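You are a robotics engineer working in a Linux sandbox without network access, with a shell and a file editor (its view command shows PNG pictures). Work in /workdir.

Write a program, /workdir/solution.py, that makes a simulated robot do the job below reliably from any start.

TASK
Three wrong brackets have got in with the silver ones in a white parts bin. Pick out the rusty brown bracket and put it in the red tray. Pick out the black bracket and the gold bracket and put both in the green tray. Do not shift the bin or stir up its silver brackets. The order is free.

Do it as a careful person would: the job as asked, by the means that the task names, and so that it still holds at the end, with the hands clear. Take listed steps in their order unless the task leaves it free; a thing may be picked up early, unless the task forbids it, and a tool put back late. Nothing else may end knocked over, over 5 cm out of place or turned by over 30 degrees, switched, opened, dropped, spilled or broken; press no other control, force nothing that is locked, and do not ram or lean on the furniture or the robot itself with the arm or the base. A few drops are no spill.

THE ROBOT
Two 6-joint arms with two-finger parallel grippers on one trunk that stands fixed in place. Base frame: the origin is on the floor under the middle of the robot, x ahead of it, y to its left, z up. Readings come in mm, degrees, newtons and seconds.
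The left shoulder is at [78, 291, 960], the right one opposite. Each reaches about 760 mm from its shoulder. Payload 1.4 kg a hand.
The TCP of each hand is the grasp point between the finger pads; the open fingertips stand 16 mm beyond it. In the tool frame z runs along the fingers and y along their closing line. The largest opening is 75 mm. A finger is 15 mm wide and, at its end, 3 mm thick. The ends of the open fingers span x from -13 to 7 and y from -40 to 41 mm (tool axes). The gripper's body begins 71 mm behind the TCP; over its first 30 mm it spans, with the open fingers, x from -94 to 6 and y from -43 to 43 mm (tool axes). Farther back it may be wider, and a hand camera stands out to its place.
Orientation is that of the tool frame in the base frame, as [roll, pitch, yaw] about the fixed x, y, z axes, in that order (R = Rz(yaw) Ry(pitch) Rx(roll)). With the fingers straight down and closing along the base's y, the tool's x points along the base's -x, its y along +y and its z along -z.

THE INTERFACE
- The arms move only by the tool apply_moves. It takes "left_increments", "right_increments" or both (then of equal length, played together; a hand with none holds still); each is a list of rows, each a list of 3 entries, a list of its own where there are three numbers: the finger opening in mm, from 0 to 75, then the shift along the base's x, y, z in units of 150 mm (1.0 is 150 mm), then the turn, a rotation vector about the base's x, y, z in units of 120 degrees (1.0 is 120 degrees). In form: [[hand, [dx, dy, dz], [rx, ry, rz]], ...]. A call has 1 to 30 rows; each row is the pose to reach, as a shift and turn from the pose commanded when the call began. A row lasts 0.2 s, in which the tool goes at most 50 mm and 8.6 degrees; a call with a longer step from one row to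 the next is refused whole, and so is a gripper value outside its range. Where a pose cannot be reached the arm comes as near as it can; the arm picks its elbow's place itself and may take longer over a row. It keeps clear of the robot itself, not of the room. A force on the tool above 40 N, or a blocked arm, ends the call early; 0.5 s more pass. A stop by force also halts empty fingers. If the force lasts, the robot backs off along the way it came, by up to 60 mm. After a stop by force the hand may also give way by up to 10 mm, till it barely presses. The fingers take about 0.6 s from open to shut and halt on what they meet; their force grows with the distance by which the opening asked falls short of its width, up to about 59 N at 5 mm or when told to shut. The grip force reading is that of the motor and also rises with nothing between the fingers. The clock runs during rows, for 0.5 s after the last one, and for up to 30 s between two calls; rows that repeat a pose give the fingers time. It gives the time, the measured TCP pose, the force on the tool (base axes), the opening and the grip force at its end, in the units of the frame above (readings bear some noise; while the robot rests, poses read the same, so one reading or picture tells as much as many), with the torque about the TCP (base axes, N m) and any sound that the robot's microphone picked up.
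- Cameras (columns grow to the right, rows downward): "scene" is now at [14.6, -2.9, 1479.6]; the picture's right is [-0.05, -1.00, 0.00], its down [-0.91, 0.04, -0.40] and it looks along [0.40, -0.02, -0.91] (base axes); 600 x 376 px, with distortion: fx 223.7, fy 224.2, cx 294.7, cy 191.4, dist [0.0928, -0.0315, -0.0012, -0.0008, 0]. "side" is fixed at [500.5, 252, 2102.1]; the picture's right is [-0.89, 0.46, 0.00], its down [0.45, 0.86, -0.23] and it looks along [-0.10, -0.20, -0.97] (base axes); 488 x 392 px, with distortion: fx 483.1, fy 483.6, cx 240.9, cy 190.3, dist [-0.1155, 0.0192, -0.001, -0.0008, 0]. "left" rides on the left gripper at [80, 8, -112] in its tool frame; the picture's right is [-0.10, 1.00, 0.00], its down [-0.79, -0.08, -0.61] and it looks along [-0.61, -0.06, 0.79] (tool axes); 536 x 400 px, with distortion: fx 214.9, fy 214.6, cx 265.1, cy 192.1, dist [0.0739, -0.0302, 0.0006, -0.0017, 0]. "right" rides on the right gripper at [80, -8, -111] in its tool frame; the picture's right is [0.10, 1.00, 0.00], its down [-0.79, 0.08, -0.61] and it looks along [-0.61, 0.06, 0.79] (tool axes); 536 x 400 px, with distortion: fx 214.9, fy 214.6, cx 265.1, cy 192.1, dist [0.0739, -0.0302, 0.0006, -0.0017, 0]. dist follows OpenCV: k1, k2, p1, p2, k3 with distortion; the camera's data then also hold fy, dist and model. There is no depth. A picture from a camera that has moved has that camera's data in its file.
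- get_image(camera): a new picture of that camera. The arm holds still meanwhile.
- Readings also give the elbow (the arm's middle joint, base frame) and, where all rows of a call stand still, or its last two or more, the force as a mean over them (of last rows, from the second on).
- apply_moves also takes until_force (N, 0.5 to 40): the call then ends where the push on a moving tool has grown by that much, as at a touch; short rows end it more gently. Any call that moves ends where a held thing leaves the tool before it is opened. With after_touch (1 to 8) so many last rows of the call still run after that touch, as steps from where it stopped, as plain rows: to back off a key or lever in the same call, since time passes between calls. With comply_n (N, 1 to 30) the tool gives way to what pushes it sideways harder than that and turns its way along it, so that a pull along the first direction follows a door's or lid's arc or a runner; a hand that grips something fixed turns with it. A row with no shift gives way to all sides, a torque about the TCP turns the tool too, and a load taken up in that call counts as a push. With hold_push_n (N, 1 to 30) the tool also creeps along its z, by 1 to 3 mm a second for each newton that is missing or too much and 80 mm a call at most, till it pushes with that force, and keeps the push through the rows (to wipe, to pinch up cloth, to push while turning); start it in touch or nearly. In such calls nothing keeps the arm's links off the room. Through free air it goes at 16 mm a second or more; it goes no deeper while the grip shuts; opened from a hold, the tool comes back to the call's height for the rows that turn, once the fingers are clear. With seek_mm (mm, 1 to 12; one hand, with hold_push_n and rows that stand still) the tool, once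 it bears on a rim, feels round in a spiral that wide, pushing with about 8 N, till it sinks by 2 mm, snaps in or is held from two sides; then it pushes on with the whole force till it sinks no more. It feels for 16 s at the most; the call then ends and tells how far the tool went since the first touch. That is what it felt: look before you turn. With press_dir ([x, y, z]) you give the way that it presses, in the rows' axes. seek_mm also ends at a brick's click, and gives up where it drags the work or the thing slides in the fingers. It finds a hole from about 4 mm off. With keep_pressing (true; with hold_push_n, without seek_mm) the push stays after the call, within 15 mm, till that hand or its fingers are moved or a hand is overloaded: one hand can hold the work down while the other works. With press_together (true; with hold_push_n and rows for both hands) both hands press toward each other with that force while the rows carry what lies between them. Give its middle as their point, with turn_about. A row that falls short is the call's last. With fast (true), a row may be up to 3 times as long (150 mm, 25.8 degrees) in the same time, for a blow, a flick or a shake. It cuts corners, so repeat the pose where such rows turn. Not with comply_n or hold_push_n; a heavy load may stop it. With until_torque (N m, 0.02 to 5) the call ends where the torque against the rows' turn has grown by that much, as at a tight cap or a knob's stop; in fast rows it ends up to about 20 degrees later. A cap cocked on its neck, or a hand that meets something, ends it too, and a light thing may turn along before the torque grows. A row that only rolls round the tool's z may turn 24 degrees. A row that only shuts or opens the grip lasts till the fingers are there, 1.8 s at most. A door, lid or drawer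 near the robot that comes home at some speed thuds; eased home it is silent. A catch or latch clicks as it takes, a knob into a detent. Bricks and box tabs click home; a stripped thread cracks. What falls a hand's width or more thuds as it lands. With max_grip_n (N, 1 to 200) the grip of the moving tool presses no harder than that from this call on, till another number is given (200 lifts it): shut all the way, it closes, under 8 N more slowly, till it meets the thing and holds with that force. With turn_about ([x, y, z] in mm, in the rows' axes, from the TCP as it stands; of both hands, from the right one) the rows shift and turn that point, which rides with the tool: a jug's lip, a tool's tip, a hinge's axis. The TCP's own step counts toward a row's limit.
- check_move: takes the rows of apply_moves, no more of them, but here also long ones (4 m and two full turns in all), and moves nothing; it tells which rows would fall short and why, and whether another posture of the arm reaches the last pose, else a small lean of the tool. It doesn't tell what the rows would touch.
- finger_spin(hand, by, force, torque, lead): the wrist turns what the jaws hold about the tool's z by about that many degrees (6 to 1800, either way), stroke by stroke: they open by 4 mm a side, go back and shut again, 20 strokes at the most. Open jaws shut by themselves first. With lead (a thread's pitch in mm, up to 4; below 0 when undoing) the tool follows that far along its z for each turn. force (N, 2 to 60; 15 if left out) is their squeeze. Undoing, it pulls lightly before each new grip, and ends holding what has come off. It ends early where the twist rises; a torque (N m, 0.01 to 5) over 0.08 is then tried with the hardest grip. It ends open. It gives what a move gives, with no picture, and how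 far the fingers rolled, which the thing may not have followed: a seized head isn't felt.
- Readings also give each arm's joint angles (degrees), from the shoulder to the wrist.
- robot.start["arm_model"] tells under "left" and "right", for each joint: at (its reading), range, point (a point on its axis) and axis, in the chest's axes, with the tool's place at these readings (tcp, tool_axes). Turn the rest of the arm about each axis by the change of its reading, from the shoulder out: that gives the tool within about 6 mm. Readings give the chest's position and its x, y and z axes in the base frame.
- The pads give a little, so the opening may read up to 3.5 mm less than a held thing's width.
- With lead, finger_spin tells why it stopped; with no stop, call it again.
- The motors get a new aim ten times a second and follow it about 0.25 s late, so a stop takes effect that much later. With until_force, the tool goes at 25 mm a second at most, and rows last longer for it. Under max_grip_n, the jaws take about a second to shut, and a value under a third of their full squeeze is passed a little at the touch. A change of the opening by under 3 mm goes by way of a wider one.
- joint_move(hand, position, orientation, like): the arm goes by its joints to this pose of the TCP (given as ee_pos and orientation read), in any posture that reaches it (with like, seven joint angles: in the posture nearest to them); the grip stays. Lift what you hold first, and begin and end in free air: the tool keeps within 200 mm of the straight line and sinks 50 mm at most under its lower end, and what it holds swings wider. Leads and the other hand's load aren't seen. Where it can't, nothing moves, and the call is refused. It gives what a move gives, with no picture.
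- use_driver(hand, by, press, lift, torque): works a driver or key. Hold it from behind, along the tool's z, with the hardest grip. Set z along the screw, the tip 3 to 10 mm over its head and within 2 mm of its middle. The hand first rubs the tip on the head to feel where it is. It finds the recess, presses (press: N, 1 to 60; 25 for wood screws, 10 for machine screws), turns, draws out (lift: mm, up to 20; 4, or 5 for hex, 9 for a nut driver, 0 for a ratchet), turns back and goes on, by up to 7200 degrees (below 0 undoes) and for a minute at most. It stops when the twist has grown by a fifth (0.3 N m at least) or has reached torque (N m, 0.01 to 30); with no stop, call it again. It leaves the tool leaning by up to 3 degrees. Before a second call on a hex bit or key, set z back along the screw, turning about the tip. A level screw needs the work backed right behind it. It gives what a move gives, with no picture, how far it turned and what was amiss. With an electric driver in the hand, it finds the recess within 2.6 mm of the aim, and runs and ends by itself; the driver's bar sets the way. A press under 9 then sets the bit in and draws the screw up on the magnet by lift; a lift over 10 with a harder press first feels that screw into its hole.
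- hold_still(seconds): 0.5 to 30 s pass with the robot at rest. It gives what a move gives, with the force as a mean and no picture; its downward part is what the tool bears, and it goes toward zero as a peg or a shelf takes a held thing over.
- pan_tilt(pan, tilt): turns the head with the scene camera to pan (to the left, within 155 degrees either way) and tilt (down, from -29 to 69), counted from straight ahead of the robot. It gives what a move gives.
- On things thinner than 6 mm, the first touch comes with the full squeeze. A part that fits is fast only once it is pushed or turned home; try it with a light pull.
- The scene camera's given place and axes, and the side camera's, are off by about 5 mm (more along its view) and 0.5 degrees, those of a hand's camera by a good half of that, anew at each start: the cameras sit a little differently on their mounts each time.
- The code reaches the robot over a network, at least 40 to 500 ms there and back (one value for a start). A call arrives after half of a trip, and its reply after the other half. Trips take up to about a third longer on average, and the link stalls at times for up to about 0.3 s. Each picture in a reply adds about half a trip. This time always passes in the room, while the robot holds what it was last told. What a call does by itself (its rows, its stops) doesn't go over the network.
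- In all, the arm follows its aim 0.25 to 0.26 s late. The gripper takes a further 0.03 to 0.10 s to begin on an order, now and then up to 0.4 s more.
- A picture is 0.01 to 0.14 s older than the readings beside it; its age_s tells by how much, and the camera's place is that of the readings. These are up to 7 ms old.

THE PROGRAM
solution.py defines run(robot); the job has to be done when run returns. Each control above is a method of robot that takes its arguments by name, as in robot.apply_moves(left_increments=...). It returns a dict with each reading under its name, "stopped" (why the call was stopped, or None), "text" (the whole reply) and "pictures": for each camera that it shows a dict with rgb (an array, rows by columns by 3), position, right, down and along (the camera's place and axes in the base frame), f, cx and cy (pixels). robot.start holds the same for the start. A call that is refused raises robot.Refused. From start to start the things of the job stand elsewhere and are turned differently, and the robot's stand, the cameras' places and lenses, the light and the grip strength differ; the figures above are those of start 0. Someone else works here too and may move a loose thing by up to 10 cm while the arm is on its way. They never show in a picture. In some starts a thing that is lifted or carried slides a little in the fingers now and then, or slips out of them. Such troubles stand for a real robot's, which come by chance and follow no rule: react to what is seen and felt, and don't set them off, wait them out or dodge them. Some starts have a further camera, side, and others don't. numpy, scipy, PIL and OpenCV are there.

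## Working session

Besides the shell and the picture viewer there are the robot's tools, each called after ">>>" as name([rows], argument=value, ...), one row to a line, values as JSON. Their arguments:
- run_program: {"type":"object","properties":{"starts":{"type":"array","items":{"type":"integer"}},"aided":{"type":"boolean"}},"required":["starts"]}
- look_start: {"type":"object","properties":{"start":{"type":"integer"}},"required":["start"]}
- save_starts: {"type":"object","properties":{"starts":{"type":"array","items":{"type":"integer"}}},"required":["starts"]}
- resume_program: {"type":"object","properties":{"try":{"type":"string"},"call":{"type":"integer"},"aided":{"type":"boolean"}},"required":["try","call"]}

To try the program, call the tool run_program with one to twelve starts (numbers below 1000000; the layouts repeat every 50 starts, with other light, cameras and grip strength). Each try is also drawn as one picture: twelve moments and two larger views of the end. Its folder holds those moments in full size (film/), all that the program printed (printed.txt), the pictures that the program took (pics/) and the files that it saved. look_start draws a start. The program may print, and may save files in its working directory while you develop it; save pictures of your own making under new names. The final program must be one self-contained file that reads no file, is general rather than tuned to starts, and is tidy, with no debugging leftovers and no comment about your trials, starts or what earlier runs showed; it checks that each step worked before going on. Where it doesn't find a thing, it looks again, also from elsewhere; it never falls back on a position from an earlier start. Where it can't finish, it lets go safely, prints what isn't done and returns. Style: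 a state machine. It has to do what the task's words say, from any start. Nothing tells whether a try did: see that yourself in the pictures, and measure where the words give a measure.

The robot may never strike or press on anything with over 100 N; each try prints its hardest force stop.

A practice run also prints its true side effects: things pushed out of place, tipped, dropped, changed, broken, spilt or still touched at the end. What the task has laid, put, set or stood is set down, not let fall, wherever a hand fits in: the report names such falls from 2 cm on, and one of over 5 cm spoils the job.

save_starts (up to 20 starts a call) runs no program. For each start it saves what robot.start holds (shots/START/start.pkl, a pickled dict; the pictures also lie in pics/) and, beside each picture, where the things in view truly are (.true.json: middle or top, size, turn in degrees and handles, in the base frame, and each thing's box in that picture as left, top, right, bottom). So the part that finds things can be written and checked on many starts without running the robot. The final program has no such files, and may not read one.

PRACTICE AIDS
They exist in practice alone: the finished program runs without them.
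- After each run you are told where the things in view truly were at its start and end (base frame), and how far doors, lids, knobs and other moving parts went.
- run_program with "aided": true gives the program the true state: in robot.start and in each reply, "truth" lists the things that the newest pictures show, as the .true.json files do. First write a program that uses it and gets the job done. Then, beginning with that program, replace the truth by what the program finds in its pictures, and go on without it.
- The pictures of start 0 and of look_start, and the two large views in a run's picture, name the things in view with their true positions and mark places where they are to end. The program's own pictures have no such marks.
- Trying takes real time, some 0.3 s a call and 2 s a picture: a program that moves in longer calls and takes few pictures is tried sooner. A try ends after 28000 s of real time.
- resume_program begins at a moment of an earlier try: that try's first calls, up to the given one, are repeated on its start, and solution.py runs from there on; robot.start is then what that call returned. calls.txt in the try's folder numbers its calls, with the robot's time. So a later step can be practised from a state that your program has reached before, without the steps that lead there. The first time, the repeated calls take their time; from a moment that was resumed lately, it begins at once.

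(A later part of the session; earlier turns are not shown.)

View /workdir/dev/m.png

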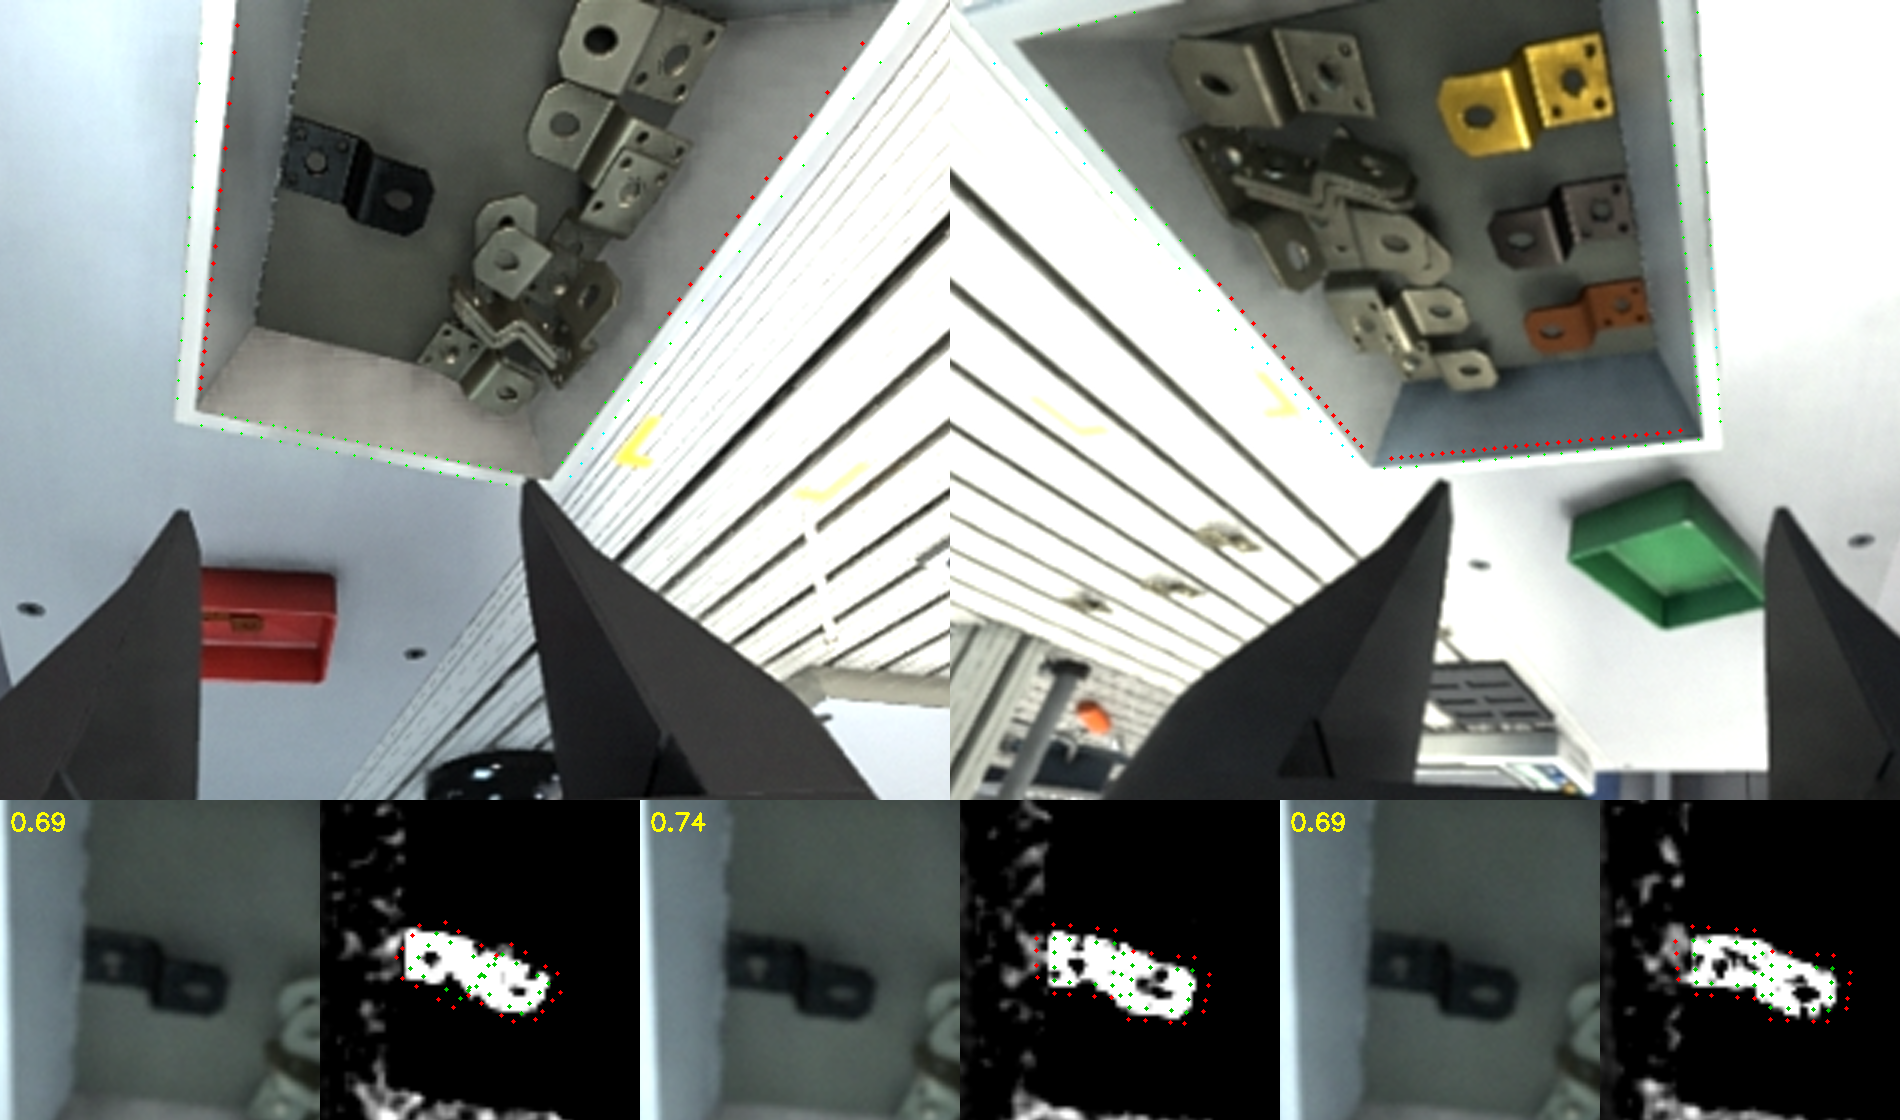

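```bash
cd /workdir && wc -l src/*.py && cat src/a_core.py src/b_box.py
```

```text
  308 src/a_core.py
  188 src/b_box.py
   83 src/c_bracket.py
  297 src/d_arm.py
  399 src/e_job.py
 1275 total
"""Sort the three wrong brackets out of the white bin: rusty to red, gold and black to green.

The joints are soft and their readings are off, so every fine move is made relative to
what the hand's camera sees: the outline of the fingers gives the camera's place on the
hand, and the edges of the bin or of a tray give the hand's true place over them.
Lengths are in mm and angles in degrees.
"""
import heapq
from dataclasses import dataclass
from enum import Enum, auto
from itertools import product

import cv2
import numpy as np
from scipy.spatial.transform import Rotation

BENCH_Z = 780.0
TRAVEL_Z = BENCH_Z + 108                # the fingertips' height on the way, well over the bin
UP = np.array([0.0, 0.0, 1.0])
TIP = np.array([6.5, 0.0, 17.8])        # the fingertips' lowest corner, tool axes
WIDE_OPEN = 75.0
REACH = 700.0                           # from an arm's base, along the bench
TRUNK = 280.0                           # the hands don't work nearer to the robot's middle
SEEK_STEP = 10                          # the grid on which boxes are sought


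class Setback(Exception):
    """A step didn't work."""


# ---------------------------------------------------------------- geometry

def turn(vector):
    return Rotation.from_rotvec(vector, degrees=True).as_matrix()


def turn_of(matrix):
    return Rotation.from_matrix(matrix).as_rotvec(degrees=True)


def heading(yaw):
    return np.array([np.cos(np.radians(yaw)), np.sin(np.radians(yaw)), 0.0])


def bearing(vector):
    return float(np.degrees(np.arctan2(vector[1], vector[0])))


def wrap(angle, period=360.0):
    return (angle + period / 2) % period - period / 2


def ramp(value, zero, one):
    return np.clip((value - zero) / (one - zero), 0, 1)


def distance(a, b):
    """Along the bench."""
    return np.linalg.norm(np.asarray(a)[..., :2] - np.asarray(b)[..., :2], axis=-1)


def tool_axes(yaw, lean):
    """Fingers down, leaning toward the heading yaw and closing across it."""
    return turn(yaw * UP) @ turn([0, -lean, 0]) @ np.diag([-1.0, 1.0, -1.0])


@dataclass
class Pose:
    at: np.ndarray
    axes: np.ndarray

    def __matmul__(self, other):
        return Pose(self.at + self.axes @ other.at, self.axes @ other.axes)

    def inverse(self):
        return Pose(-self.at @ self.axes, self.axes.T)

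    def place(self, points):
        return np.asarray(points, float) @ self.axes.T + self.at

    def local(self, points):
        return (np.asarray(points, float) - self.at) @ self.axes

    def shifted(self, by):
        return Pose(self.at + by, self.axes)

    def toward(self, other, share, about):
        """The pose on the way to another one, along an arc round the upright through about."""
        swing = wrap(bearing(other.at - about) - bearing(self.at - about))
        back, on = turn(-swing * UP), turn(share * swing * UP)
        return Pose(about + on @ ((1 - share) * (self.at - about) + share * back @ (other.at - about)),
                    on @ turn(share * turn_of(back @ other.axes @ self.axes.T)) @ self.axes)


def tip_pose(tip, axes):
    """The pose of the tool that has its fingertips at tip."""
    return Pose(np.asarray(tip, float) - axes @ TIP, axes)


def segment(start, end, count):
    """Points along a straight edge, each with the edge's direction."""
    start, end = np.array(start, float), np.array(end, float)
    points = start + np.linspace(0.06, 0.94, count)[:, None] * (end - start)
    return np.hstack([points, np.tile((end - start) / np.linalg.norm(end - start), (count, 1))])


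def corners(half_x, half_y, z):
    return np.array([[-half_x, -half_y, z], [half_x, -half_y, z],
                     [half_x, half_y, z], [-half_x, half_y, z]], float)


def ring(half_x, half_y, z, count):
    """Points round a level rectangle, count to a side."""
    ends = corners(half_x, half_y, z)
    return np.vstack([segment(ends[i - 1], ends[i], count)[:, :3] for i in range(4)])


def grid(xs, ys, zs):
    return np.array(list(product(xs, ys, zs)), float)


# ---------------------------------------------------------------- pictures

class View:
    """A picture with its lens and the pose of its camera."""

    def __init__(self, picture):
        self.rgb = np.asarray(picture["rgb"], np.float32)
        self.focal = np.array([picture["f"], picture.get("fy", picture["f"])], float)
        self.centre = np.array([picture["cx"], picture["cy"]], float)
        self.dist = np.array(picture.get("dist", np.zeros(5)), float)
        axes = np.array([picture["right"], picture["down"], picture["along"]], float).T
        self.pose = Pose(np.array(picture["position"], float), turn(turn_of(axes)))
        self.shade = np.log(self.rgb.mean(axis=2) + 10)
        logs = np.log(self.rgb + 4)
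        tints = logs[..., :2] - logs[..., 1:]
        tints -= np.median(tints[self.shade >= np.median(self.shade)], axis=0)      # takes out the colour cast
        self.red_over_green, self.green_over_blue = tints[..., 0], tints[..., 1]
        self.grey = ramp(np.abs(tints).max(axis=2), 0.35, 0.2)
        self.clear = np.ones(self.shade.shape, np.float32)      # 0 where the hand is in the way

    def pixels(self, seen):
        """Pixels of points that are given in the camera's axes."""
        depth = np.maximum(seen[..., 2], 1.0)
        x, y = seen[..., 0] / depth, seen[..., 1] / depth
        r = np.minimum(x * x + y * y, 2.8)
        k1, k2, p1, p2, k3 = self.dist
        gain = 1 + r * (k1 + r * (k2 + r * k3))
        bent = np.stack([x * gain + 2 * p1 * x * y + p2 * (r + 2 * x * x),
                         y * gain + p1 * (r + 2 * y * y) + 2 * p2 * x * y], axis=-1)
        return np.clip(bent * self.focal + self.centre, -4000, 4000)

    def project(self, points):
        return self.pixels(self.pose.local(points))

    def on_level(self, pixels, z):
        """Where the rays of these pixels meet the height z."""
        matrix = np.array([[self.focal[0], 0, self.centre[0]], [0, self.focal[1], self.centre[1]], [0, 0, 1]])
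        flat = cv2.undistortPoints(np.array(pixels, float).reshape(-1, 1, 2), matrix, self.dist)
        rays = np.c_[flat.reshape(-1, 2), np.ones(len(flat))] @ self.pose.axes.T
        return self.pose.at + rays * ((z - self.pose.at[2]) / np.minimum(rays[:, 2:], -1e-3))

    def covered_by(self, *point_sets):
        """The pixels within the hulls of these sets of points, as 1 among 0."""
        mask = np.zeros(self.shade.shape, np.uint8)
        for points in point_sets:
            if self.pose.local(points)[:, 2].min() > 5:
                cv2.fillConvexPoly(mask, cv2.convexHull(np.round(self.project(points) * 8).astype(np.int32)), 1, shift=3)
        return mask


def sample(image, pixels, smooth=False):
    """The image's values at these pixels; 0 outside it."""
    table = pixels.reshape(-1, pixels.shape[-2], 2).astype(np.float32)
    values = cv2.remap(image, table, None, cv2.INTER_CUBIC if smooth else cv2.INTER_LINEAR)
    return values.reshape(pixels.shape[:-1] + image.shape[2:])


def excess(image, region):
    """By how much each pixel lies over what is usual in a region."""
    return image - np.median(image[region > 0])


def weighed(inside, outside):
    """A pattern: points where a thing's evidence should be high, and where low, with their weights."""
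    return np.vstack([np.c_[inside, np.full(len(inside), 1 / len(inside))],
                      np.c_[outside, np.full(len(outside), -1 / len(outside))]])


@dataclass
class Match:
    merit: float            # for ranking matches in one picture
    contrast: float         # 1 where all that is in view agrees with the pattern, 0 for no likeness
    whole: bool             # nothing of the pattern is hidden
    xy: np.ndarray
    yaw: float


def match(view, evidence, window, frame, pattern, places, stride, bounds=np.inf):
    """Breeds places (x, y, yaw) on a frame till a pattern lies best on the evidence within the window.

    The evidence runs from 0 to 1. stride is how far off, in mm, the nearest of the given places may be,
    and bounds are the largest sizes of x and y.
    """
    rng = np.random.default_rng(0)
    camera = frame.inverse() @ view.pose
    x, y, z, weights = pattern.T
    jitter = 0.6 * np.array([1, 1, np.degrees(1 / np.sqrt(np.mean(x * x + y * y)))])
    pixel = np.median(np.linalg.norm(places * [1, 1, 0] - camera.at, axis=1)) / view.focal[0]
    layers = np.dstack([evidence * window, window]).astype(np.float32)
    for step in stride * np.array([1.0, 0.7, 0.45, 0.25, 0.12, 0.06]):
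        places[:, :2] = np.clip(places[:, :2], -bounds, bounds)
        cos, sin = np.cos(np.radians(places[:, 2:])), np.sin(np.radians(places[:, 2:]))
        points = np.broadcast_arrays(places[:, :1] + cos * x - sin * y, places[:, 1:2] + sin * x + cos * y, z)
        values = sample(cv2.GaussianBlur(layers, (0, 0), max(0.5 * step / pixel, 0.6)),
                        view.pixels(camera.local(np.stack(points, axis=-1))))
        contrast, shown = values[..., 0] @ weights, values[..., 1] @ np.maximum(weights, 0)
        order = np.argsort(0.35 * shown - contrast)[:60]
        best = places[order]
        places = np.vstack([best, np.repeat(best, 15, axis=0) + rng.normal(size=(15 * len(best), 3)) * step * jitter])
    contrast, shown, whole = contrast[order[0]], shown[order[0]], values[order[0], :, 1].min() > 0.5
    return Match(contrast - 0.35 * shown, contrast / max(shown, 0.45), whole, best[0, :2], best[0, 2])


class EdgeFit:
    """Finds a camera's pose relative to a model from the model's edges in one channel.

    An edge row holds a point, a direction and a sign: 1 where the channel rises to the
    right of the direction as seen, -1 where it falls, 0 where it may do either.
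    The unknown is a shift and a turn of the camera about a pivot.
    """

    def __init__(self, view, channel, camera, pivot, spread, least_step):
        self.view, self.channel, self.camera = view, channel, camera
        self.pivot, self.spread, self.least_step = pivot, np.array(spread, float), least_step
        self.change = np.zeros(6)

    def pose(self):
        spin = turn(self.change[3:])
        return Pose(self.pivot + spin @ (self.camera.at - self.pivot) + self.change[:3], spin @ self.camera.axes)

    def _project(self, points, changes):
        spins = turn(changes[:, 3:])
        places = self.pivot + spins @ (self.camera.at - self.pivot) + changes[:, :3]
        return self.view.pixels((points[None] - places[:, None]) @ (spins @ self.camera.axes))

    def _normals(self, edges, changes):
        pixels = self._project(edges[:, :3], changes)
        along = self._project(edges[:, :3] + edges[:, 3:6], changes) - pixels
        along /= np.linalg.norm(along, axis=-1, keepdims=True) + 1e-9
        return pixels, np.stack([-along[..., 1], along[..., 0]], axis=-1)

    def search(self, edges, reach=1.0):
        """Coarse step: breeds the changes whose edges lie best on the picture's."""
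        rng = np.random.default_rng(0)
        changes = self.change + rng.normal(size=(3000, 6)) * self.spread * reach
        changes[0] = self.change
        for blur, jitter in ((3.0, 0.3), (2.2, 0.2), (1.6, 0.1), (1.2, 0.05), (1.2, 0.0)):
            soft = cv2.GaussianBlur(self.channel, (0, 0), blur)
            slope = np.dstack([cv2.Sobel(soft, -1, 1, 0), cv2.Sobel(soft, -1, 0, 1)])
            slope *= self.view.clear[..., None] * blur / (8 * self.least_step)
            pixels, normals = self._normals(edges, changes)
            rise = (sample(slope, pixels) * normals).sum(axis=-1)
            rise = np.where(edges[:, 6] == 0, 0.5 * np.abs(rise), rise * edges[:, 6])
            score = np.tanh(rise / 2).sum(axis=1) - 0.1 * ((changes / self.spread) ** 2).sum(axis=1)
            best = changes[np.argsort(-score)[:40]]
            changes = np.vstack([best, np.repeat(best, 25, axis=0)
                                 + rng.normal(size=(1000, 6)) * self.spread * reach * jitter])
        self.change = best[0]

    def _measure(self, edges, radius):
        pixels, normals = (a[0] for a in self._normals(edges, self.change[None]))
        steps = np.arange(-radius - 0.75, radius + 0.76, 0.25)
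        across = pixels[:, None] + normals[:, None] * steps[:, None]
        along = normals[:, None, ::-1] * [1, -1]
        profile = np.mean([sample(self.channel, across + k * along, True) for k in (-1, 0, 1)], axis=0)
        rise = profile[:, 6:] - profile[:, :-6]
        rise = np.where(edges[:, 6:] == 0, np.abs(rise), rise * edges[:, 6:])
        peak = rise.argmax(axis=1)
        inner = np.clip(peak, 1, rise.shape[1] - 2)
        before, top, after = (rise[np.arange(len(edges)), inner + k] for k in (-1, 0, 1))
        offset = steps[inner + 3] + 0.125 * (before - after) / np.minimum(before - 2 * top + after, -1e-9)
        visible = sample(self.view.clear, across * 1.0).min(axis=1) > 0.99
        found = visible & (peak == inner) & (top > self.least_step)
        return pixels + normals * offset[:, None], normals, visible, found

    def refine(self, edges, radii=(4, 3, 2, 2)):
        """Fine step. Gives the share of visible signed edge points that fit, and their number."""
        nudges = np.vstack([np.zeros(6), 0.01 * np.eye(6)])
        for radius in radii:
            marks, normals, visible, found = self._measure(edges, radius)
            for _ in range(5):
                misses = ((self._project(edges[:, :3], self.change + nudges) - marks) * normals).sum(axis=-1)
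                slopes = np.c_[(misses[1:] - misses[0]).T / 0.01, edges[:, 6]]
                weights = found / (0.25 + (misses[0] / (0.25 * radius)) ** 2 * 0.25)
                prior = 1 / np.append(self.spread, 0.3) ** 2       # the last unknown is the edges' bloom
                step = np.linalg.solve(slopes.T @ (slopes * weights[:, None]) + np.diag(prior),
                                       slopes.T @ (weights * misses[0]) + prior * np.append(self.change, 0))
                self.change = self.change - step[:6]
        signed = visible & (edges[:, 6] != 0)
        good = int((signed & found & (np.abs(misses[0]) < 1.0)).sum())
        return good / max(int(signed.sum()), 1), good


def signed(rows, sign):
    rows = np.vstack(rows)
    return np.c_[rows, np.full(len(rows), sign)]



# ---------------------------------------------------------------- the bin, the trays and the bench

class Support:
    """What a bracket can lie on. Its own axes have their origin on the bench; its sizes are half sizes."""

    FLOOR_Z = 0.0
    LEAST_CONTRAST = 0.55       # of a bracket that is taken as seen on it

    def __init__(self, name, xy=None):
        self.name, self.xy, self.yaw = name, xy, 0.0

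    @property
    def frame(self):
        return Pose(np.array([*self.xy, BENCH_Z]), turn(self.yaw * UP))

    def floor_points(self):
        points = grid(*(np.linspace(-half, half, 7) for half in self.FLOOR), [self.FLOOR_Z + 2])
        return points[distance(self.frame.place(points), [0, 0]) > TRUNK]


class Patch(Support):
    """A square of the bench."""

    FLOOR = (90.0, 90.0)
    LEAST_CONTRAST = 0.62

    def __init__(self, xy, boxes):
        super().__init__("bench", xy)
        self.boxes = boxes

    def window(self, view):
        """The pixels that show the square and a margin."""
        tiles = [self.frame.place(corners(20, 20, 0) + middle)
                 for middle in grid(range(-100, 101, 40), range(-100, 101, 40), [0])]
        solids = [box.frame.place(np.vstack([corners(*box.OUTER, z) for z in (0, box.HEIGHT)])) for box in self.boxes]
        return view.covered_by(*tiles) * (1 - view.covered_by(*solids))

    def blackness(self, view, floor):
        return view.grey * ramp(excess(view.shade, floor), -0.7, -1.0)


class Box(Support):
    """An open box that stands on the bench."""

    def __init__(self, name):
        super().__init__(name)
        self.certainty = 0.0        # that it stands at xy; 1 is sure

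    def window(self, view):
        """The pixels that show the inside."""
        return view.covered_by(self.frame.place(corners(*np.subtract(self.OPENING, 1), self.HEIGHT)))

    def clearance(self, points):
        """The least distance of the points from the walls; below 0 where one is in a wall."""
        points = self.frame.local(points)
        across, z = np.abs(points[:, :2]), points[:, 2:]
        hollow = np.add(self.FLOOR, ramp(z, self.FLOOR_Z, self.HEIGHT) * np.subtract(self.OPENING, self.FLOOR))
        return np.c_[across - self.OUTER, z - self.HEIGHT, (hollow - across).min(axis=1)].max(axis=1).min()

    def hides(self, points, eye):
        """Which of the points lie behind a wall."""
        points, eye = self.frame.local(points), self.frame.local(eye)
        at_rim = np.abs(points + (eye - points) * (self.HEIGHT - points[:, 2:]) / (eye[2] - points[:, 2:]))[:, :2]
        inside = (np.abs(points[:, :2]) < self.OUTER).all(axis=1)
        return np.where(inside, (at_rim > self.OPENING).any(axis=1), (at_rim < self.OUTER).all(axis=1))

    def matches(self, view, points):
        """Up to three likely places of the box near these points of the bench."""
        evidence = self.evidence(view)
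        bench = Pose(BENCH_Z * UP, np.eye(3))
        middles = bench.place(np.c_[points, np.full(len(points), (self.FLOOR_Z + self.HEIGHT) / 2)])
        hints = cv2.GaussianBlur((evidence - 0.5) * self.MIDDLE * view.clear, (0, 0), 3)
        points = points[(sample(hints, view.project(middles)[None])[0] > 0) & (view.pose.local(middles)[:, 2] > 50)]
        found, yaws = [], np.linspace(0, self.PERIOD, 6, endpoint=False)
        while len(points) and len(found) < 3:
            places = np.array([(*xy, yaw) for xy in points[::len(points) // 4000 + 1] for yaw in yaws], float)
            best = match(view, evidence, view.clear, bench, self.PATTERN, places, SEEK_STEP)
            if best.contrast < 0.3:
                break
            found.append(best)
            points = points[distance(points, best.xy) > 70]
        return found

    def frame_of(self, found):
        """The frame of a match that is turned least from the one known."""
        return Pose(np.array([*found.xy, BENCH_Z]), turn((self.yaw + wrap(found.yaw - self.yaw, self.PERIOD)) * UP))

    def seek(self, view, points):
        """Takes the place that a view from afar shows, if that is surer than the one known."""
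        for found in self.matches(view, points):
            for twin in range(0, 180, self.PERIOD):
                frame = self.frame_of(found) @ Pose(np.zeros(3), turn(twin * UP))
                certainty = self.rate(view, found, frame)
                if certainty > self.certainty:
                    self.certainty, self.xy, self.yaw = certainty, found.xy, bearing(frame.axes[:, 0])


class Bin(Box):
    OUTER, OPENING, FLOOR = (60.0, 63.5), (54.3, 58.3), (41.0, 45.0)
    HEIGHT, FLOOR_Z = 66.0, 40.0
    PATTERN = weighed(ring(58, 61, 66, 9), np.vstack([ring(49, 52, 66, 7), ring(25, 25, 50, 3)]))
    MIDDLE, PERIOD = -1, 90     # it is nearly square
    LEAST_STEP = 0.04

    def evidence(self, view):
        """The rim is lighter than what is round it, the inside darker but not black, and neither has a colour."""
        patch = (int(75 * view.focal[0] / (view.pose.at[2] - BENCH_Z - self.HEIGHT)) | 1,) * 2
        lightest = cv2.dilate(view.shade, np.ones(patch, np.uint8))
        relief = np.tanh((view.shade - cv2.blur(view.shade, patch)) / 0.25)
        return 0.5 + 0.5 * relief * view.grey * ramp(lightest - view.shade, 1.9, 1.4)

    def blackness(self, view, floor):
        """Black steel is darker than the floor or, where it shines, pinker; silver is greener."""
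        red, yellow = view.red_over_green, view.green_over_blue
        pinker = excess(cv2.GaussianBlur(red - yellow, (0, 0), 0.8), floor)
        needed = np.interp(excess(view.shade, floor), [-1, -0.55, -0.35, 0.2, 0.6], [-0.06, -0.01, 0.085, 0.1, 0.125])
        return ramp(pinker - needed, -0.02, 0.02) * ramp(excess(red + yellow, floor), 0.4, 0.25)

    def rate(self, view, found, frame):
        camera = frame.inverse() @ view.pose
        fit = EdgeFit(view, self.channel(view), camera, self.HEIGHT * UP, [3, 3, 2, 0.3, 0.3, 2], self.LEAST_STEP)
        share, count = fit.refine(self.edges(camera), (2, 1.5, 1.5))
        return share / 0.9 * min(found.contrast / 0.45, count / 80, 1)

    def channel(self, view):
        return view.rgb.mean(axis=2) / 100

    def edges(self, camera):
        """The rim, which is lighter than the inside, and the walls that face the camera."""
        inner = corners(*self.OPENING, self.HEIGHT)
        top, foot = corners(*self.OUTER, self.HEIGHT), corners(*self.OUTER, 0)
        facing = [np.cross(top[(i + 1) % 4] - top[i], UP) @ (camera.at - top[i]) > 1500 for i in range(4)]
        edges = []
        for i in range(4):
            j = (i + 1) % 4
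            edges.append(signed([segment(inner[i], inner[j], 28)], 1))
            edges.append(signed([segment(top[i], top[j], 20)], -1 if facing[i] else 0))
            if facing[i]:
                edges.append(signed([segment(foot[i], foot[j], 16)], 0))
            if facing[i] != facing[j]:
                edges.append(signed([segment(foot[j], top[j], 10)], 0))
        return np.vstack(edges)


class Tray(Box):
    OUTER, OPENING, FLOOR, FOOT = (52.5, 37.5), (50.0, 35.0), (48.0, 33.0), (51.0, 36.0)
    HEIGHT, FLOOR_Z = 28.0, 3.8
    PATTERN = weighed(np.vstack([ring(48, 33, 26, 6), ring(46, 31, 6, 4), ring(20, 12, 4, 2)]),
                      np.vstack([ring(60, 45, 28, 6), ring(59, 44, 0, 6)]))
    MIDDLE, PERIOD = 1, 180
    LEAST_STEP = 0.06

    def __init__(self, colour):
        super().__init__(colour + " tray")
        self.red = colour == "red"

    def evidence(self, view):
        redness, yellowness = view.red_over_green, view.green_over_blue
        tint = np.minimum(redness, redness + yellowness) if self.red else np.minimum(-redness, yellowness)
        return ramp(tint, 0.15, 0.35)

    def blackness(self, view, floor):
        """Darker than the floor, with little of its colour, and grey at heart, unlike a shaded wall."""
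        chroma = np.log(np.ptp(view.rgb, axis=2) + 1)
        return (ramp(excess(view.shade, floor), 0.2, -0.1) * ramp(excess(chroma, floor), -0.55, -1.0)
                * cv2.dilate(view.grey, np.ones((7, 7), np.uint8)))

    def rate(self, view, found, frame):
        return found.contrast / 0.5

    def channel(self, view):
        """The light in the tray's own colour; 0 for dark things of no colour, and less for bright ones."""
        own, other = (view.rgb[..., band] for band in ((0, 1) if self.red else (1, 0)))
        return (np.minimum(3 * (own - other), own - 15) - np.maximum(other - 100, 0)) / 100

    def edges(self, camera):
        """The rim's inner edge, and the outline: the foot of the walls that face the camera, the top of the others."""
        inner = corners(*self.OPENING, self.HEIGHT)
        top, foot = corners(*self.OUTER, self.HEIGHT), corners(*self.FOOT, 0)
        edges = []
        for i in range(4):
            j = (i + 1) % 4
            facing = np.cross(top[j] - top[i], top[i] - foot[i]) @ (camera.at - top[i]) > 0
            for outline, sign in ((inner, 1), (foot if facing else top, -1)):
                edges.append(signed([segment(outline[i], outline[j], 24)[1:-1]], sign))
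        return np.vstack(edges)
```

```bash
cd /workdir && cat src/c_bracket.py src/d_arm.py
```

```text
# ---------------------------------------------------------------- the brackets

def bracket_pattern(axes):
    """A bracket, 34 by 14 by 9 and bent like a Z, as it rests on a floor after being turned by axes."""
    def flats(us, vs):
        points = grid(us, vs, [0])
        points[:, 2] = np.where(points[:, 0] > 0, 4.2, -3.2)
        return points

    lengths = [-15.5, -12, -6, -2, 2, 6, 12, 15.5]
    inside = np.vstack([flats(lengths, [-5.6, 5.6]), flats([-15.5, -2, 2, 15.5], [-2, 2]),
                        grid([0], [-5.6, 0, 5.6], [0])])
    outside = np.vstack([flats(lengths, [-9, 9]), flats([-19.5, 19.5], [-5, -2, 2, 5])])
    inside, outside = inside @ axes.T, outside @ axes.T
    lift = (1.3 - inside[:, 2].min()) * UP
    return weighed(inside + lift, outside + lift)


@dataclass
class Spot:
    """Where a bracket lies or is to lie, in the axes of its support."""
    support: Support
    xy: np.ndarray
    yaw: float

    @property
    def frame(self):
        return self.support.frame @ Pose(np.array([*self.xy, self.support.FLOOR_Z]), turn(self.yaw * UP))

    def clearance(self, points):
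        """The least distance of the points from a bracket that lies here."""
        return (np.abs(self.frame.local(points)) - [17, 7, 10]).max(axis=1).min()


class Bracket:
    RESTS = [bracket_pattern(turn(tilt)) for tilt in ([0, 0, 0], [0, 24, 0], [90, 0, 0], [-90, 0, 0])]
    OUTLINE = ring(17, 7, 0, 4)

    def __init__(self, colour, spot, tray):
        self.colour, self.tray = colour, tray
        self.left_at = spot         # where it lay at first, was set down or slipped
        self.spot = spot            # the same, or where it was seen since
        self.may_stay = False       # if it is found in its tray: it was set down there
        self.done = False
        self.troubles = []          # what went wrong with it
        self.failed_grips = []      # their places and closing lines
        self.unfit_arms = []

    def evidence(self, view, window, support):
        """How much each pixel looks like this bracket, from 0 to 1."""
        red, yellow = view.red_over_green, view.green_over_blue
        if self.colour == "gold":
            hue = ramp(red, -0.35, -0.15) * ramp(yellow - 1.6 * red, -0.05, 0.15)
            chroma = view.rgb[..., 1] - view.rgb[..., 2]
            return hue * ramp(yellow * hue, 0.2, 0.35) * ramp(chroma, 10, 24)
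        if self.colour == "rusty":
            hue = ramp(yellow - 1.6 * red, 0.1, -0.1) * ramp(yellow - 0.2 * red, 0.0, 0.15)
            return hue * ramp(red * hue, 0.15, 0.3)
        floor = window * view.covered_by(support.frame.place(corners(*support.FLOOR, support.FLOOR_Z)))
        return support.blackness(view, floor if floor.sum() > 100 else window)

    def sight(self, view, support, near=None):
        """The best match for this bracket on a support, or near a spot on it; None if there is no good one."""
        window = support.window(view) * view.clear
        if window.sum() < 300:
            return None
        evidence = self.evidence(view, window, support)
        floor = support.frame.shifted(support.FLOOR_Z * UP)
        blobs = cv2.GaussianBlur(evidence * window, (0, 0), 1.5) - cv2.GaussianBlur(evidence * window, (0, 0), 20)
        pixels = np.argwhere(blobs > 0.3)[:, ::-1]
        if len(pixels) < 20:
            return None
        points = floor.local(view.on_level(pixels, floor.at[2] + 5))[:, :2]
        if near is not None:
            points = np.vstack([near.xy, points[distance(points, near.xy) < 20]])
        rng = np.random.default_rng(0)
        places = np.c_[rng.choice(points, 4000) + rng.normal(size=(4000, 2)) * 3, rng.uniform(-180, 180, 4000)]
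        bounds = np.subtract(support.FLOOR, 4)
        flat, *tilted = (match(view, evidence, window, floor, pattern, places, 4.0, bounds) for pattern in self.RESTS)
        best = max(flat, *tilted, key=lambda found: found.merit + 0.08 * (found is flat))
        return best if best.contrast > support.LEAST_CONTRAST - 0.1 * (near is not None) else None


# ---------------------------------------------------------------- the arms

def finger_edges(opening):
    """The outline of both fingers as the hand's camera sees it, tool axes."""
    outline = [((7.4, 2.3, 15), (8.1, 5.8, -8), 10), ((8.1, 6.35, -12), (8.6, 17.4, -40), 14),
               ((-37, 1.1, -22), (-9, -0.1, 12), 12), ((7.3, 0.5, 15.1), (7.3, 1.2, 15.1), 2)]
    edges = []
    for side in (-1, 1):
        for start, end, count in outline:
            start, end = (np.add(p, [0, opening / 2, 0]) * [1, side, 1] for p in (start, end))
            edges.append(signed([segment(start, end, count)], -side))
    return np.vstack(edges)


def hand_parts(opening):
    """The corners of the hand's convex parts, tool axes; four at one end of each, then four at the other."""
    sections = {16: (-7, 2.5), -10: (-30, 6), -47: (-62, 24), -60: (-70, 30)}    # z: far x, thickness
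    parts = []
    for side in (-1, 1):
        rings = [[(x, side * (opening / 2 + y), z) for x in (8, far) for y in (0, thick if x > 0 else 2)]
                 for z, (far, thick) in sections.items()]
        parts += [np.array(a + b, float) for a, b in zip(rings, rings[1:])]
    return parts + [grid([10, -94], [-45, 45], [-54, -100])]


def hand_points(opening):
    """Points all along the hand's edges and on its camera, tool axes."""
    edges = [np.linspace(part[:4], part[4:], 8).reshape(-1, 3) for part in hand_parts(opening)]
    return np.vstack(edges + [grid([60, 80, 100], [-30, 0, 30], [-95])])


class Chain:
    """The joints of one arm, from the robot's own model."""

    ELBOW = 2

    def __init__(self, start, side):
        model = start["arm_model"][side]
        chest = Pose(np.array(start["chest position"], float), np.array(start["chest axes"], float).T)
        self.used = [i for i, axis in enumerate(model["axis"]) if np.linalg.norm(axis) > 0.5]
        self.rest = np.array(model["at"], float)[self.used]
        self.points = chest.place(np.array(model["point"])[self.used])
        axes = np.array(model["axis"], float)[self.used] @ chest.axes.T
        self.axes = axes / np.linalg.norm(axes, axis=1, keepdims=True)
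        self.tool = chest @ Pose(np.array(model["tcp"], float), turn(turn_of(np.array(model["tool_axes"]).T)))
        self.low, self.high = np.array(model["range"], float)[self.used].T + [[9], [-9]]
        self.low[self.ELBOW] = 22.0     # a straight arm is hard to steer

    def forward(self, angles):
        """The tool's pose, and how its place and turn change with each joint."""
        link = Pose(np.zeros(3), np.eye(3))
        axes, points = [], []
        for axis, point, spin in zip(self.axes, self.points, turn(self.axes * (angles - self.rest)[:, None])):
            axes.append(link.axes @ axis)
            points.append(link.place(point))
            link = link @ Pose(point - spin @ point, spin)
        tool = link @ self.tool
        return tool, np.vstack([np.radians(np.cross(axes, tool.at - np.array(points))).T, np.array(axes).T])

    def solve(self, pose, angles):
        """Joint angles for a pose, and by how much they miss it (a degree counts as 3 mm)."""
        scale = np.array([1, 1, 1, 3, 3, 3.0])
        for _ in range(30):
            tool, slopes = self.forward(angles)
            miss = scale * np.r_[pose.at - tool.at, turn_of(pose.axes @ tool.axes.T)]
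            slopes = slopes * scale[:, None]
            pull = slopes.T @ miss
            slopes[:, ((angles <= self.low) & (pull < 0)) | ((angles >= self.high) & (pull > 0))] = 0
            step = np.linalg.solve(slopes.T @ slopes + 0.005 * np.eye(6), slopes.T @ miss)
            size = np.abs(step).max()
            if size < 0.005:
                break
            angles = np.clip(angles + step * min(1.0, 25 / size), self.low, self.high)
        return angles, float(np.linalg.norm(miss))


class Arm:
    """One arm with its gripper and camera. Poses are true ones: readings with the last correction."""

    LAG_RISING = np.array([0.2, 0.55, 0.42, 0.4, 0.42, 0.33])     # how far friction holds each joint back
    LAG_FALLING = np.array([0.2, 0.85, 0.55, 0.42, 0.42, 0.33])
    JOINT_STEP = np.array([5, 3.5, 4, 5, 5, 7])                   # in a row, so that the arm doesn't swing

    def __init__(self, robot, side):
        self.robot, self.side = robot, side
        self.chain = Chain(robot.start, side)
        self.base = self.chain.points[0] * [1, 1, 0]
        self.reply = robot.start
        self.opening = WIDE_OPEN
        self.aim = None                     # the commanded joint angles, where they are known
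        self.level = np.eye(3)              # the reading's error of tilt ...
        self.rise = 0.0                     # ... and of height
        self.corrected_at = None
        self.mount = self.read.inverse() @ View(robot.start["pictures"][side]).pose     # the camera, tool axes
        self.calibrated = False

    @property
    def read(self):
        axes = Rotation.from_euler("xyz", self.reply[self.side + "_orientation"], degrees=True).as_matrix()
        return Pose(np.array(self.reply[self.side + "_ee_pos"], float), axes)

    @property
    def pose(self):
        return Pose(self.read.at + self.rise * UP, self.level @ self.read.axes)

    @property
    def tip(self):
        return self.pose.place(TIP)

    @property
    def is_high(self):
        return self.tip[2] > TRAVEL_Z - 15

    @property
    def width(self):
        return float(self.reply[self.side + "_grip_width"])

    @property
    def holding(self):
        return self.opening == 0 and self.width > 3

    @property
    def angles(self):
        return np.array(self.reply[self.side + "_joint angles"], float)[self.chain.used]

    def as_read(self, pose):
        return Pose(pose.at - self.rise * UP, self.level.T @ pose.axes)

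    # Planning

    def cheapest(self, options):
        """Of options (cost, poses to go through, plan), the plan that costs least with the arm's strain."""
        queue = [(cost, False, i) for i, (cost, _, _) in enumerate(options)]
        heapq.heapify(queue)
        checks = 25
        while queue and checks:
            cost, strained, i = heapq.heappop(queue)
            _, poses, plan = options[i]
            if not strained:
                strain = self._strain(poses)
                if strain < np.inf:
                    heapq.heappush(queue, (cost + strain, True, i))
            elif self._allows(poses):
                return plan
            else:
                checks -= 1
        return None

    def _strain(self, poses):
        """Grows as the elbow straightens and as joints near their ends."""
        angles, worst = self.angles, 0.0
        for pose in poses:
            angles, miss = self.chain.solve(self.as_read(pose), angles)
            if miss > 1:
                return np.inf
            room = np.minimum(angles - self.chain.low, self.chain.high - angles)
            worst = max(worst, 0.02 * max(55 - angles[Chain.ELBOW], 0) ** 2 + 0.5 * np.maximum(12 - room, 0).sum())
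        return worst

    def _allows(self, poses):
        path = self._path(poses, 40.0)
        rows = self._rows([self._origin()] + [path[i] for i in np.unique(np.linspace(0, len(path) - 1, 30, dtype=int))])
        return "every row is in reach" in self.robot.check_move(**rows)["text"]

    def _path(self, poses, step):
        """Joint angles along arcs through the poses, with a soft start and end on each."""
        last = self.read
        path = [self.chain.solve(last, self.angles)[0]]
        for goal in map(self.as_read, poses):
            count = max(np.linalg.norm(goal.at - last.at) / step, np.linalg.norm(turn_of(goal.axes @ last.axes.T)) / 6)
            for phase in np.linspace(0, np.pi, int(1.4 * count) + 2)[1:]:
                path.append(self.chain.solve(last.toward(goal, (1 - np.cos(phase)) / 2, self.base), path[-1])[0])
            last = goal
        return path

    def _origin(self):
        return self.angles if self.aim is None else self.aim

    def _rows(self, path):
        origin, *poses = (self.chain.forward(angles)[0] for angles in path)
        return {self.side + "_increments": [[self.opening, ((pose.at - origin.at) / 150).tolist(),
                                             (turn_of(pose.axes @ origin.axes.T) / 120).tolist()] for pose in poses]}

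    # Moving

    def move(self, pose, step, opening=None):
        """Goes to a pose by about step mm a row, each joint led by its friction's lag."""
        self.opening = self.opening if opening is None else opening
        now, *path = self._path([pose], step)
        aims = []
        for angles in path:
            moved = np.clip((angles - now) / 0.15, -1, 1)
            aims.append(angles + moved * np.where(moved > 0, self.LAG_RISING, self.LAG_FALLING))
            now = np.clip(now, angles - 0.15, angles + 0.15)
        self._play(aims + aims[-1:])

    def grip(self, opening):
        self.opening = opening
        self._play([self._origin()] * 2)

    def lift(self):
        if not self.is_high:
            self.move(self.pose.shifted((TRAVEL_Z - self.tip[2]) * UP), 14)

    def travel(self, pose, opening=None):
        self.lift()
        if self.aim is None:
            self._take_aim()
        self.move(pose, 36, opening)

    def park(self, swing=45):
        """Draws the hand back, up and outward, where it hides least."""
        yaw = swing * np.sign(self.base[1])
        pose = Pose(self.base + 230 * heading(yaw) + (BENCH_Z + 220) * UP, tool_axes(yaw, 15))
        if np.linalg.norm(self.pose.at - pose.at) > 30:
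            self.travel(pose)

    def _take_aim(self):
        """Commands the present pose outright, as rows count from the last command."""
        angles = self.chain.solve(self.read, self.angles)[0]
        pose = self.chain.forward(angles)[0]
        self._accept(angles, self.robot.joint_move(
            hand=self.side, position=pose.at.tolist(), like=list(self.reply[self.side + "_joint angles"]),
            orientation=Rotation.from_matrix(pose.axes).as_euler("xyz", degrees=True).tolist()))

    def _play(self, aims):
        path = [self._origin()]
        for aim in aims:
            here, there = self.chain.forward(path[-1])[0], self.chain.forward(aim)[0]
            count = max(np.linalg.norm(there.at - here.at) / 46, np.linalg.norm(turn_of(there.axes @ here.axes.T)) / 8,
                        *np.abs(aim - path[-1]) / self.JOINT_STEP, 1)
            path += list(np.linspace(path[-1], aim, int(np.ceil(count)) + 1)[1:])
        for first in range(0, len(path) - 1, 30):
            part = path[first:first + 31]
            self._accept(None if self.aim is None else part[-1], self.robot.apply_moves(**self._rows(part)))

    def _accept(self, aim, reply):
        self.aim, self.reply = aim, reply
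        if reply["stopped"] or "out of reach" in reply["text"]:
            self.aim = None
            raise Setback(f"the {self.side} arm stopped short ({reply['stopped'] or 'out of reach'})")

    # Seeing

    def look(self):
        """A picture from the hand, with the camera's best known pose and the hand masked out."""
        view = View(self.robot.get_image(camera=self.side)["pictures"][self.side])
        if not self.calibrated and self.width > WIDE_OPEN - 1.5:
            self._calibrate(view)
        view.pose = self.pose @ self.mount
        margin = np.ones((3, 3) if self.calibrated else (15, 15), np.uint8)
        view.clear -= cv2.dilate(view.covered_by(*map(self.pose.place, hand_parts(self.width))), margin)
        return view

    def _calibrate(self, view):
        """Corrects the camera's place on the hand by the outline of the wide open fingers."""
        fit = EdgeFit(view, view.rgb.mean(axis=2), self.mount, self.mount.at, [3, 1.5, 3, 0.3, 0.3, 0.3], 15)
        edges = finger_edges(WIDE_OPEN)
        fit.search(edges)
        if fit.refine(edges, (3, 2, 2))[0] > 0.75:
            self.mount, self.calibrated = fit.pose(), True

    def locate(self, view, box):
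        """Fits a box to the picture, and by it corrects the box's pose and the arm's. False if it isn't there."""
        moved = np.inf if self.corrected_at is None else np.linalg.norm(self.read.at - self.corrected_at)
        share, tool = self._fit(view, box, box.frame, np.clip(moved / 200, 0.3, 1))
        if share < 0.85:
            steps = np.arange(-140, 141, SEEK_STEP)
            found = box.matches(view, box.xy + grid(steps, steps, [0])[:, :2]) if self.is_high else []
            frames = [box.frame] + [box.frame_of(each) for each in found]
            share, tool = max([(share, tool)] + [self._fit(view, box, frame, 1) for frame in frames],
                              key=lambda fit: fit[0])
        if share < 0.65:
            return False
        spin = self.read.axes @ tool.axes.T
        box.yaw = bearing([spin[0, 0] + spin[1, 1], spin[1, 0] - spin[0, 1]])
        box.xy = (self.read.at - turn(box.yaw * UP) @ tool.at)[:2]
        tool = box.frame @ tool
        self.level, self.rise = tool.axes @ self.read.axes.T, tool.at[2] - self.read.at[2]
        self.corrected_at = self.read.at
        view.pose = self.pose @ self.mount
        return True

    def _fit(self, view, box, frame, doubt):
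        """The share of the box's edges that fit, less if the readings speak against it, and the tool in its axes."""
        tool = frame.inverse() @ self.pose
        fit = EdgeFit(view, box.channel(view), tool @ self.mount, tool.at,
                      doubt * np.array([9, 9, 5, 2.5, 2.5, 3.5]), box.LEAST_STEP)
        fit.search(box.edges(fit.pose())[::2])
        fit.refine(box.edges(fit.pose()), (4, 3))
        share, count = fit.refine(box.edges(fit.pose()), (2, 2))
        tool = fit.pose() @ self.mount.inverse()
        tilt = np.degrees(np.linalg.norm(tool.axes[2] - self.read.axes[2]))
        likely = ramp(tilt, 14, 8) * ramp(abs(BENCH_Z + tool.at[2] - self.read.at[2]), 35, 20)
        return share * min(count / 40, 1) * likely, tool
```

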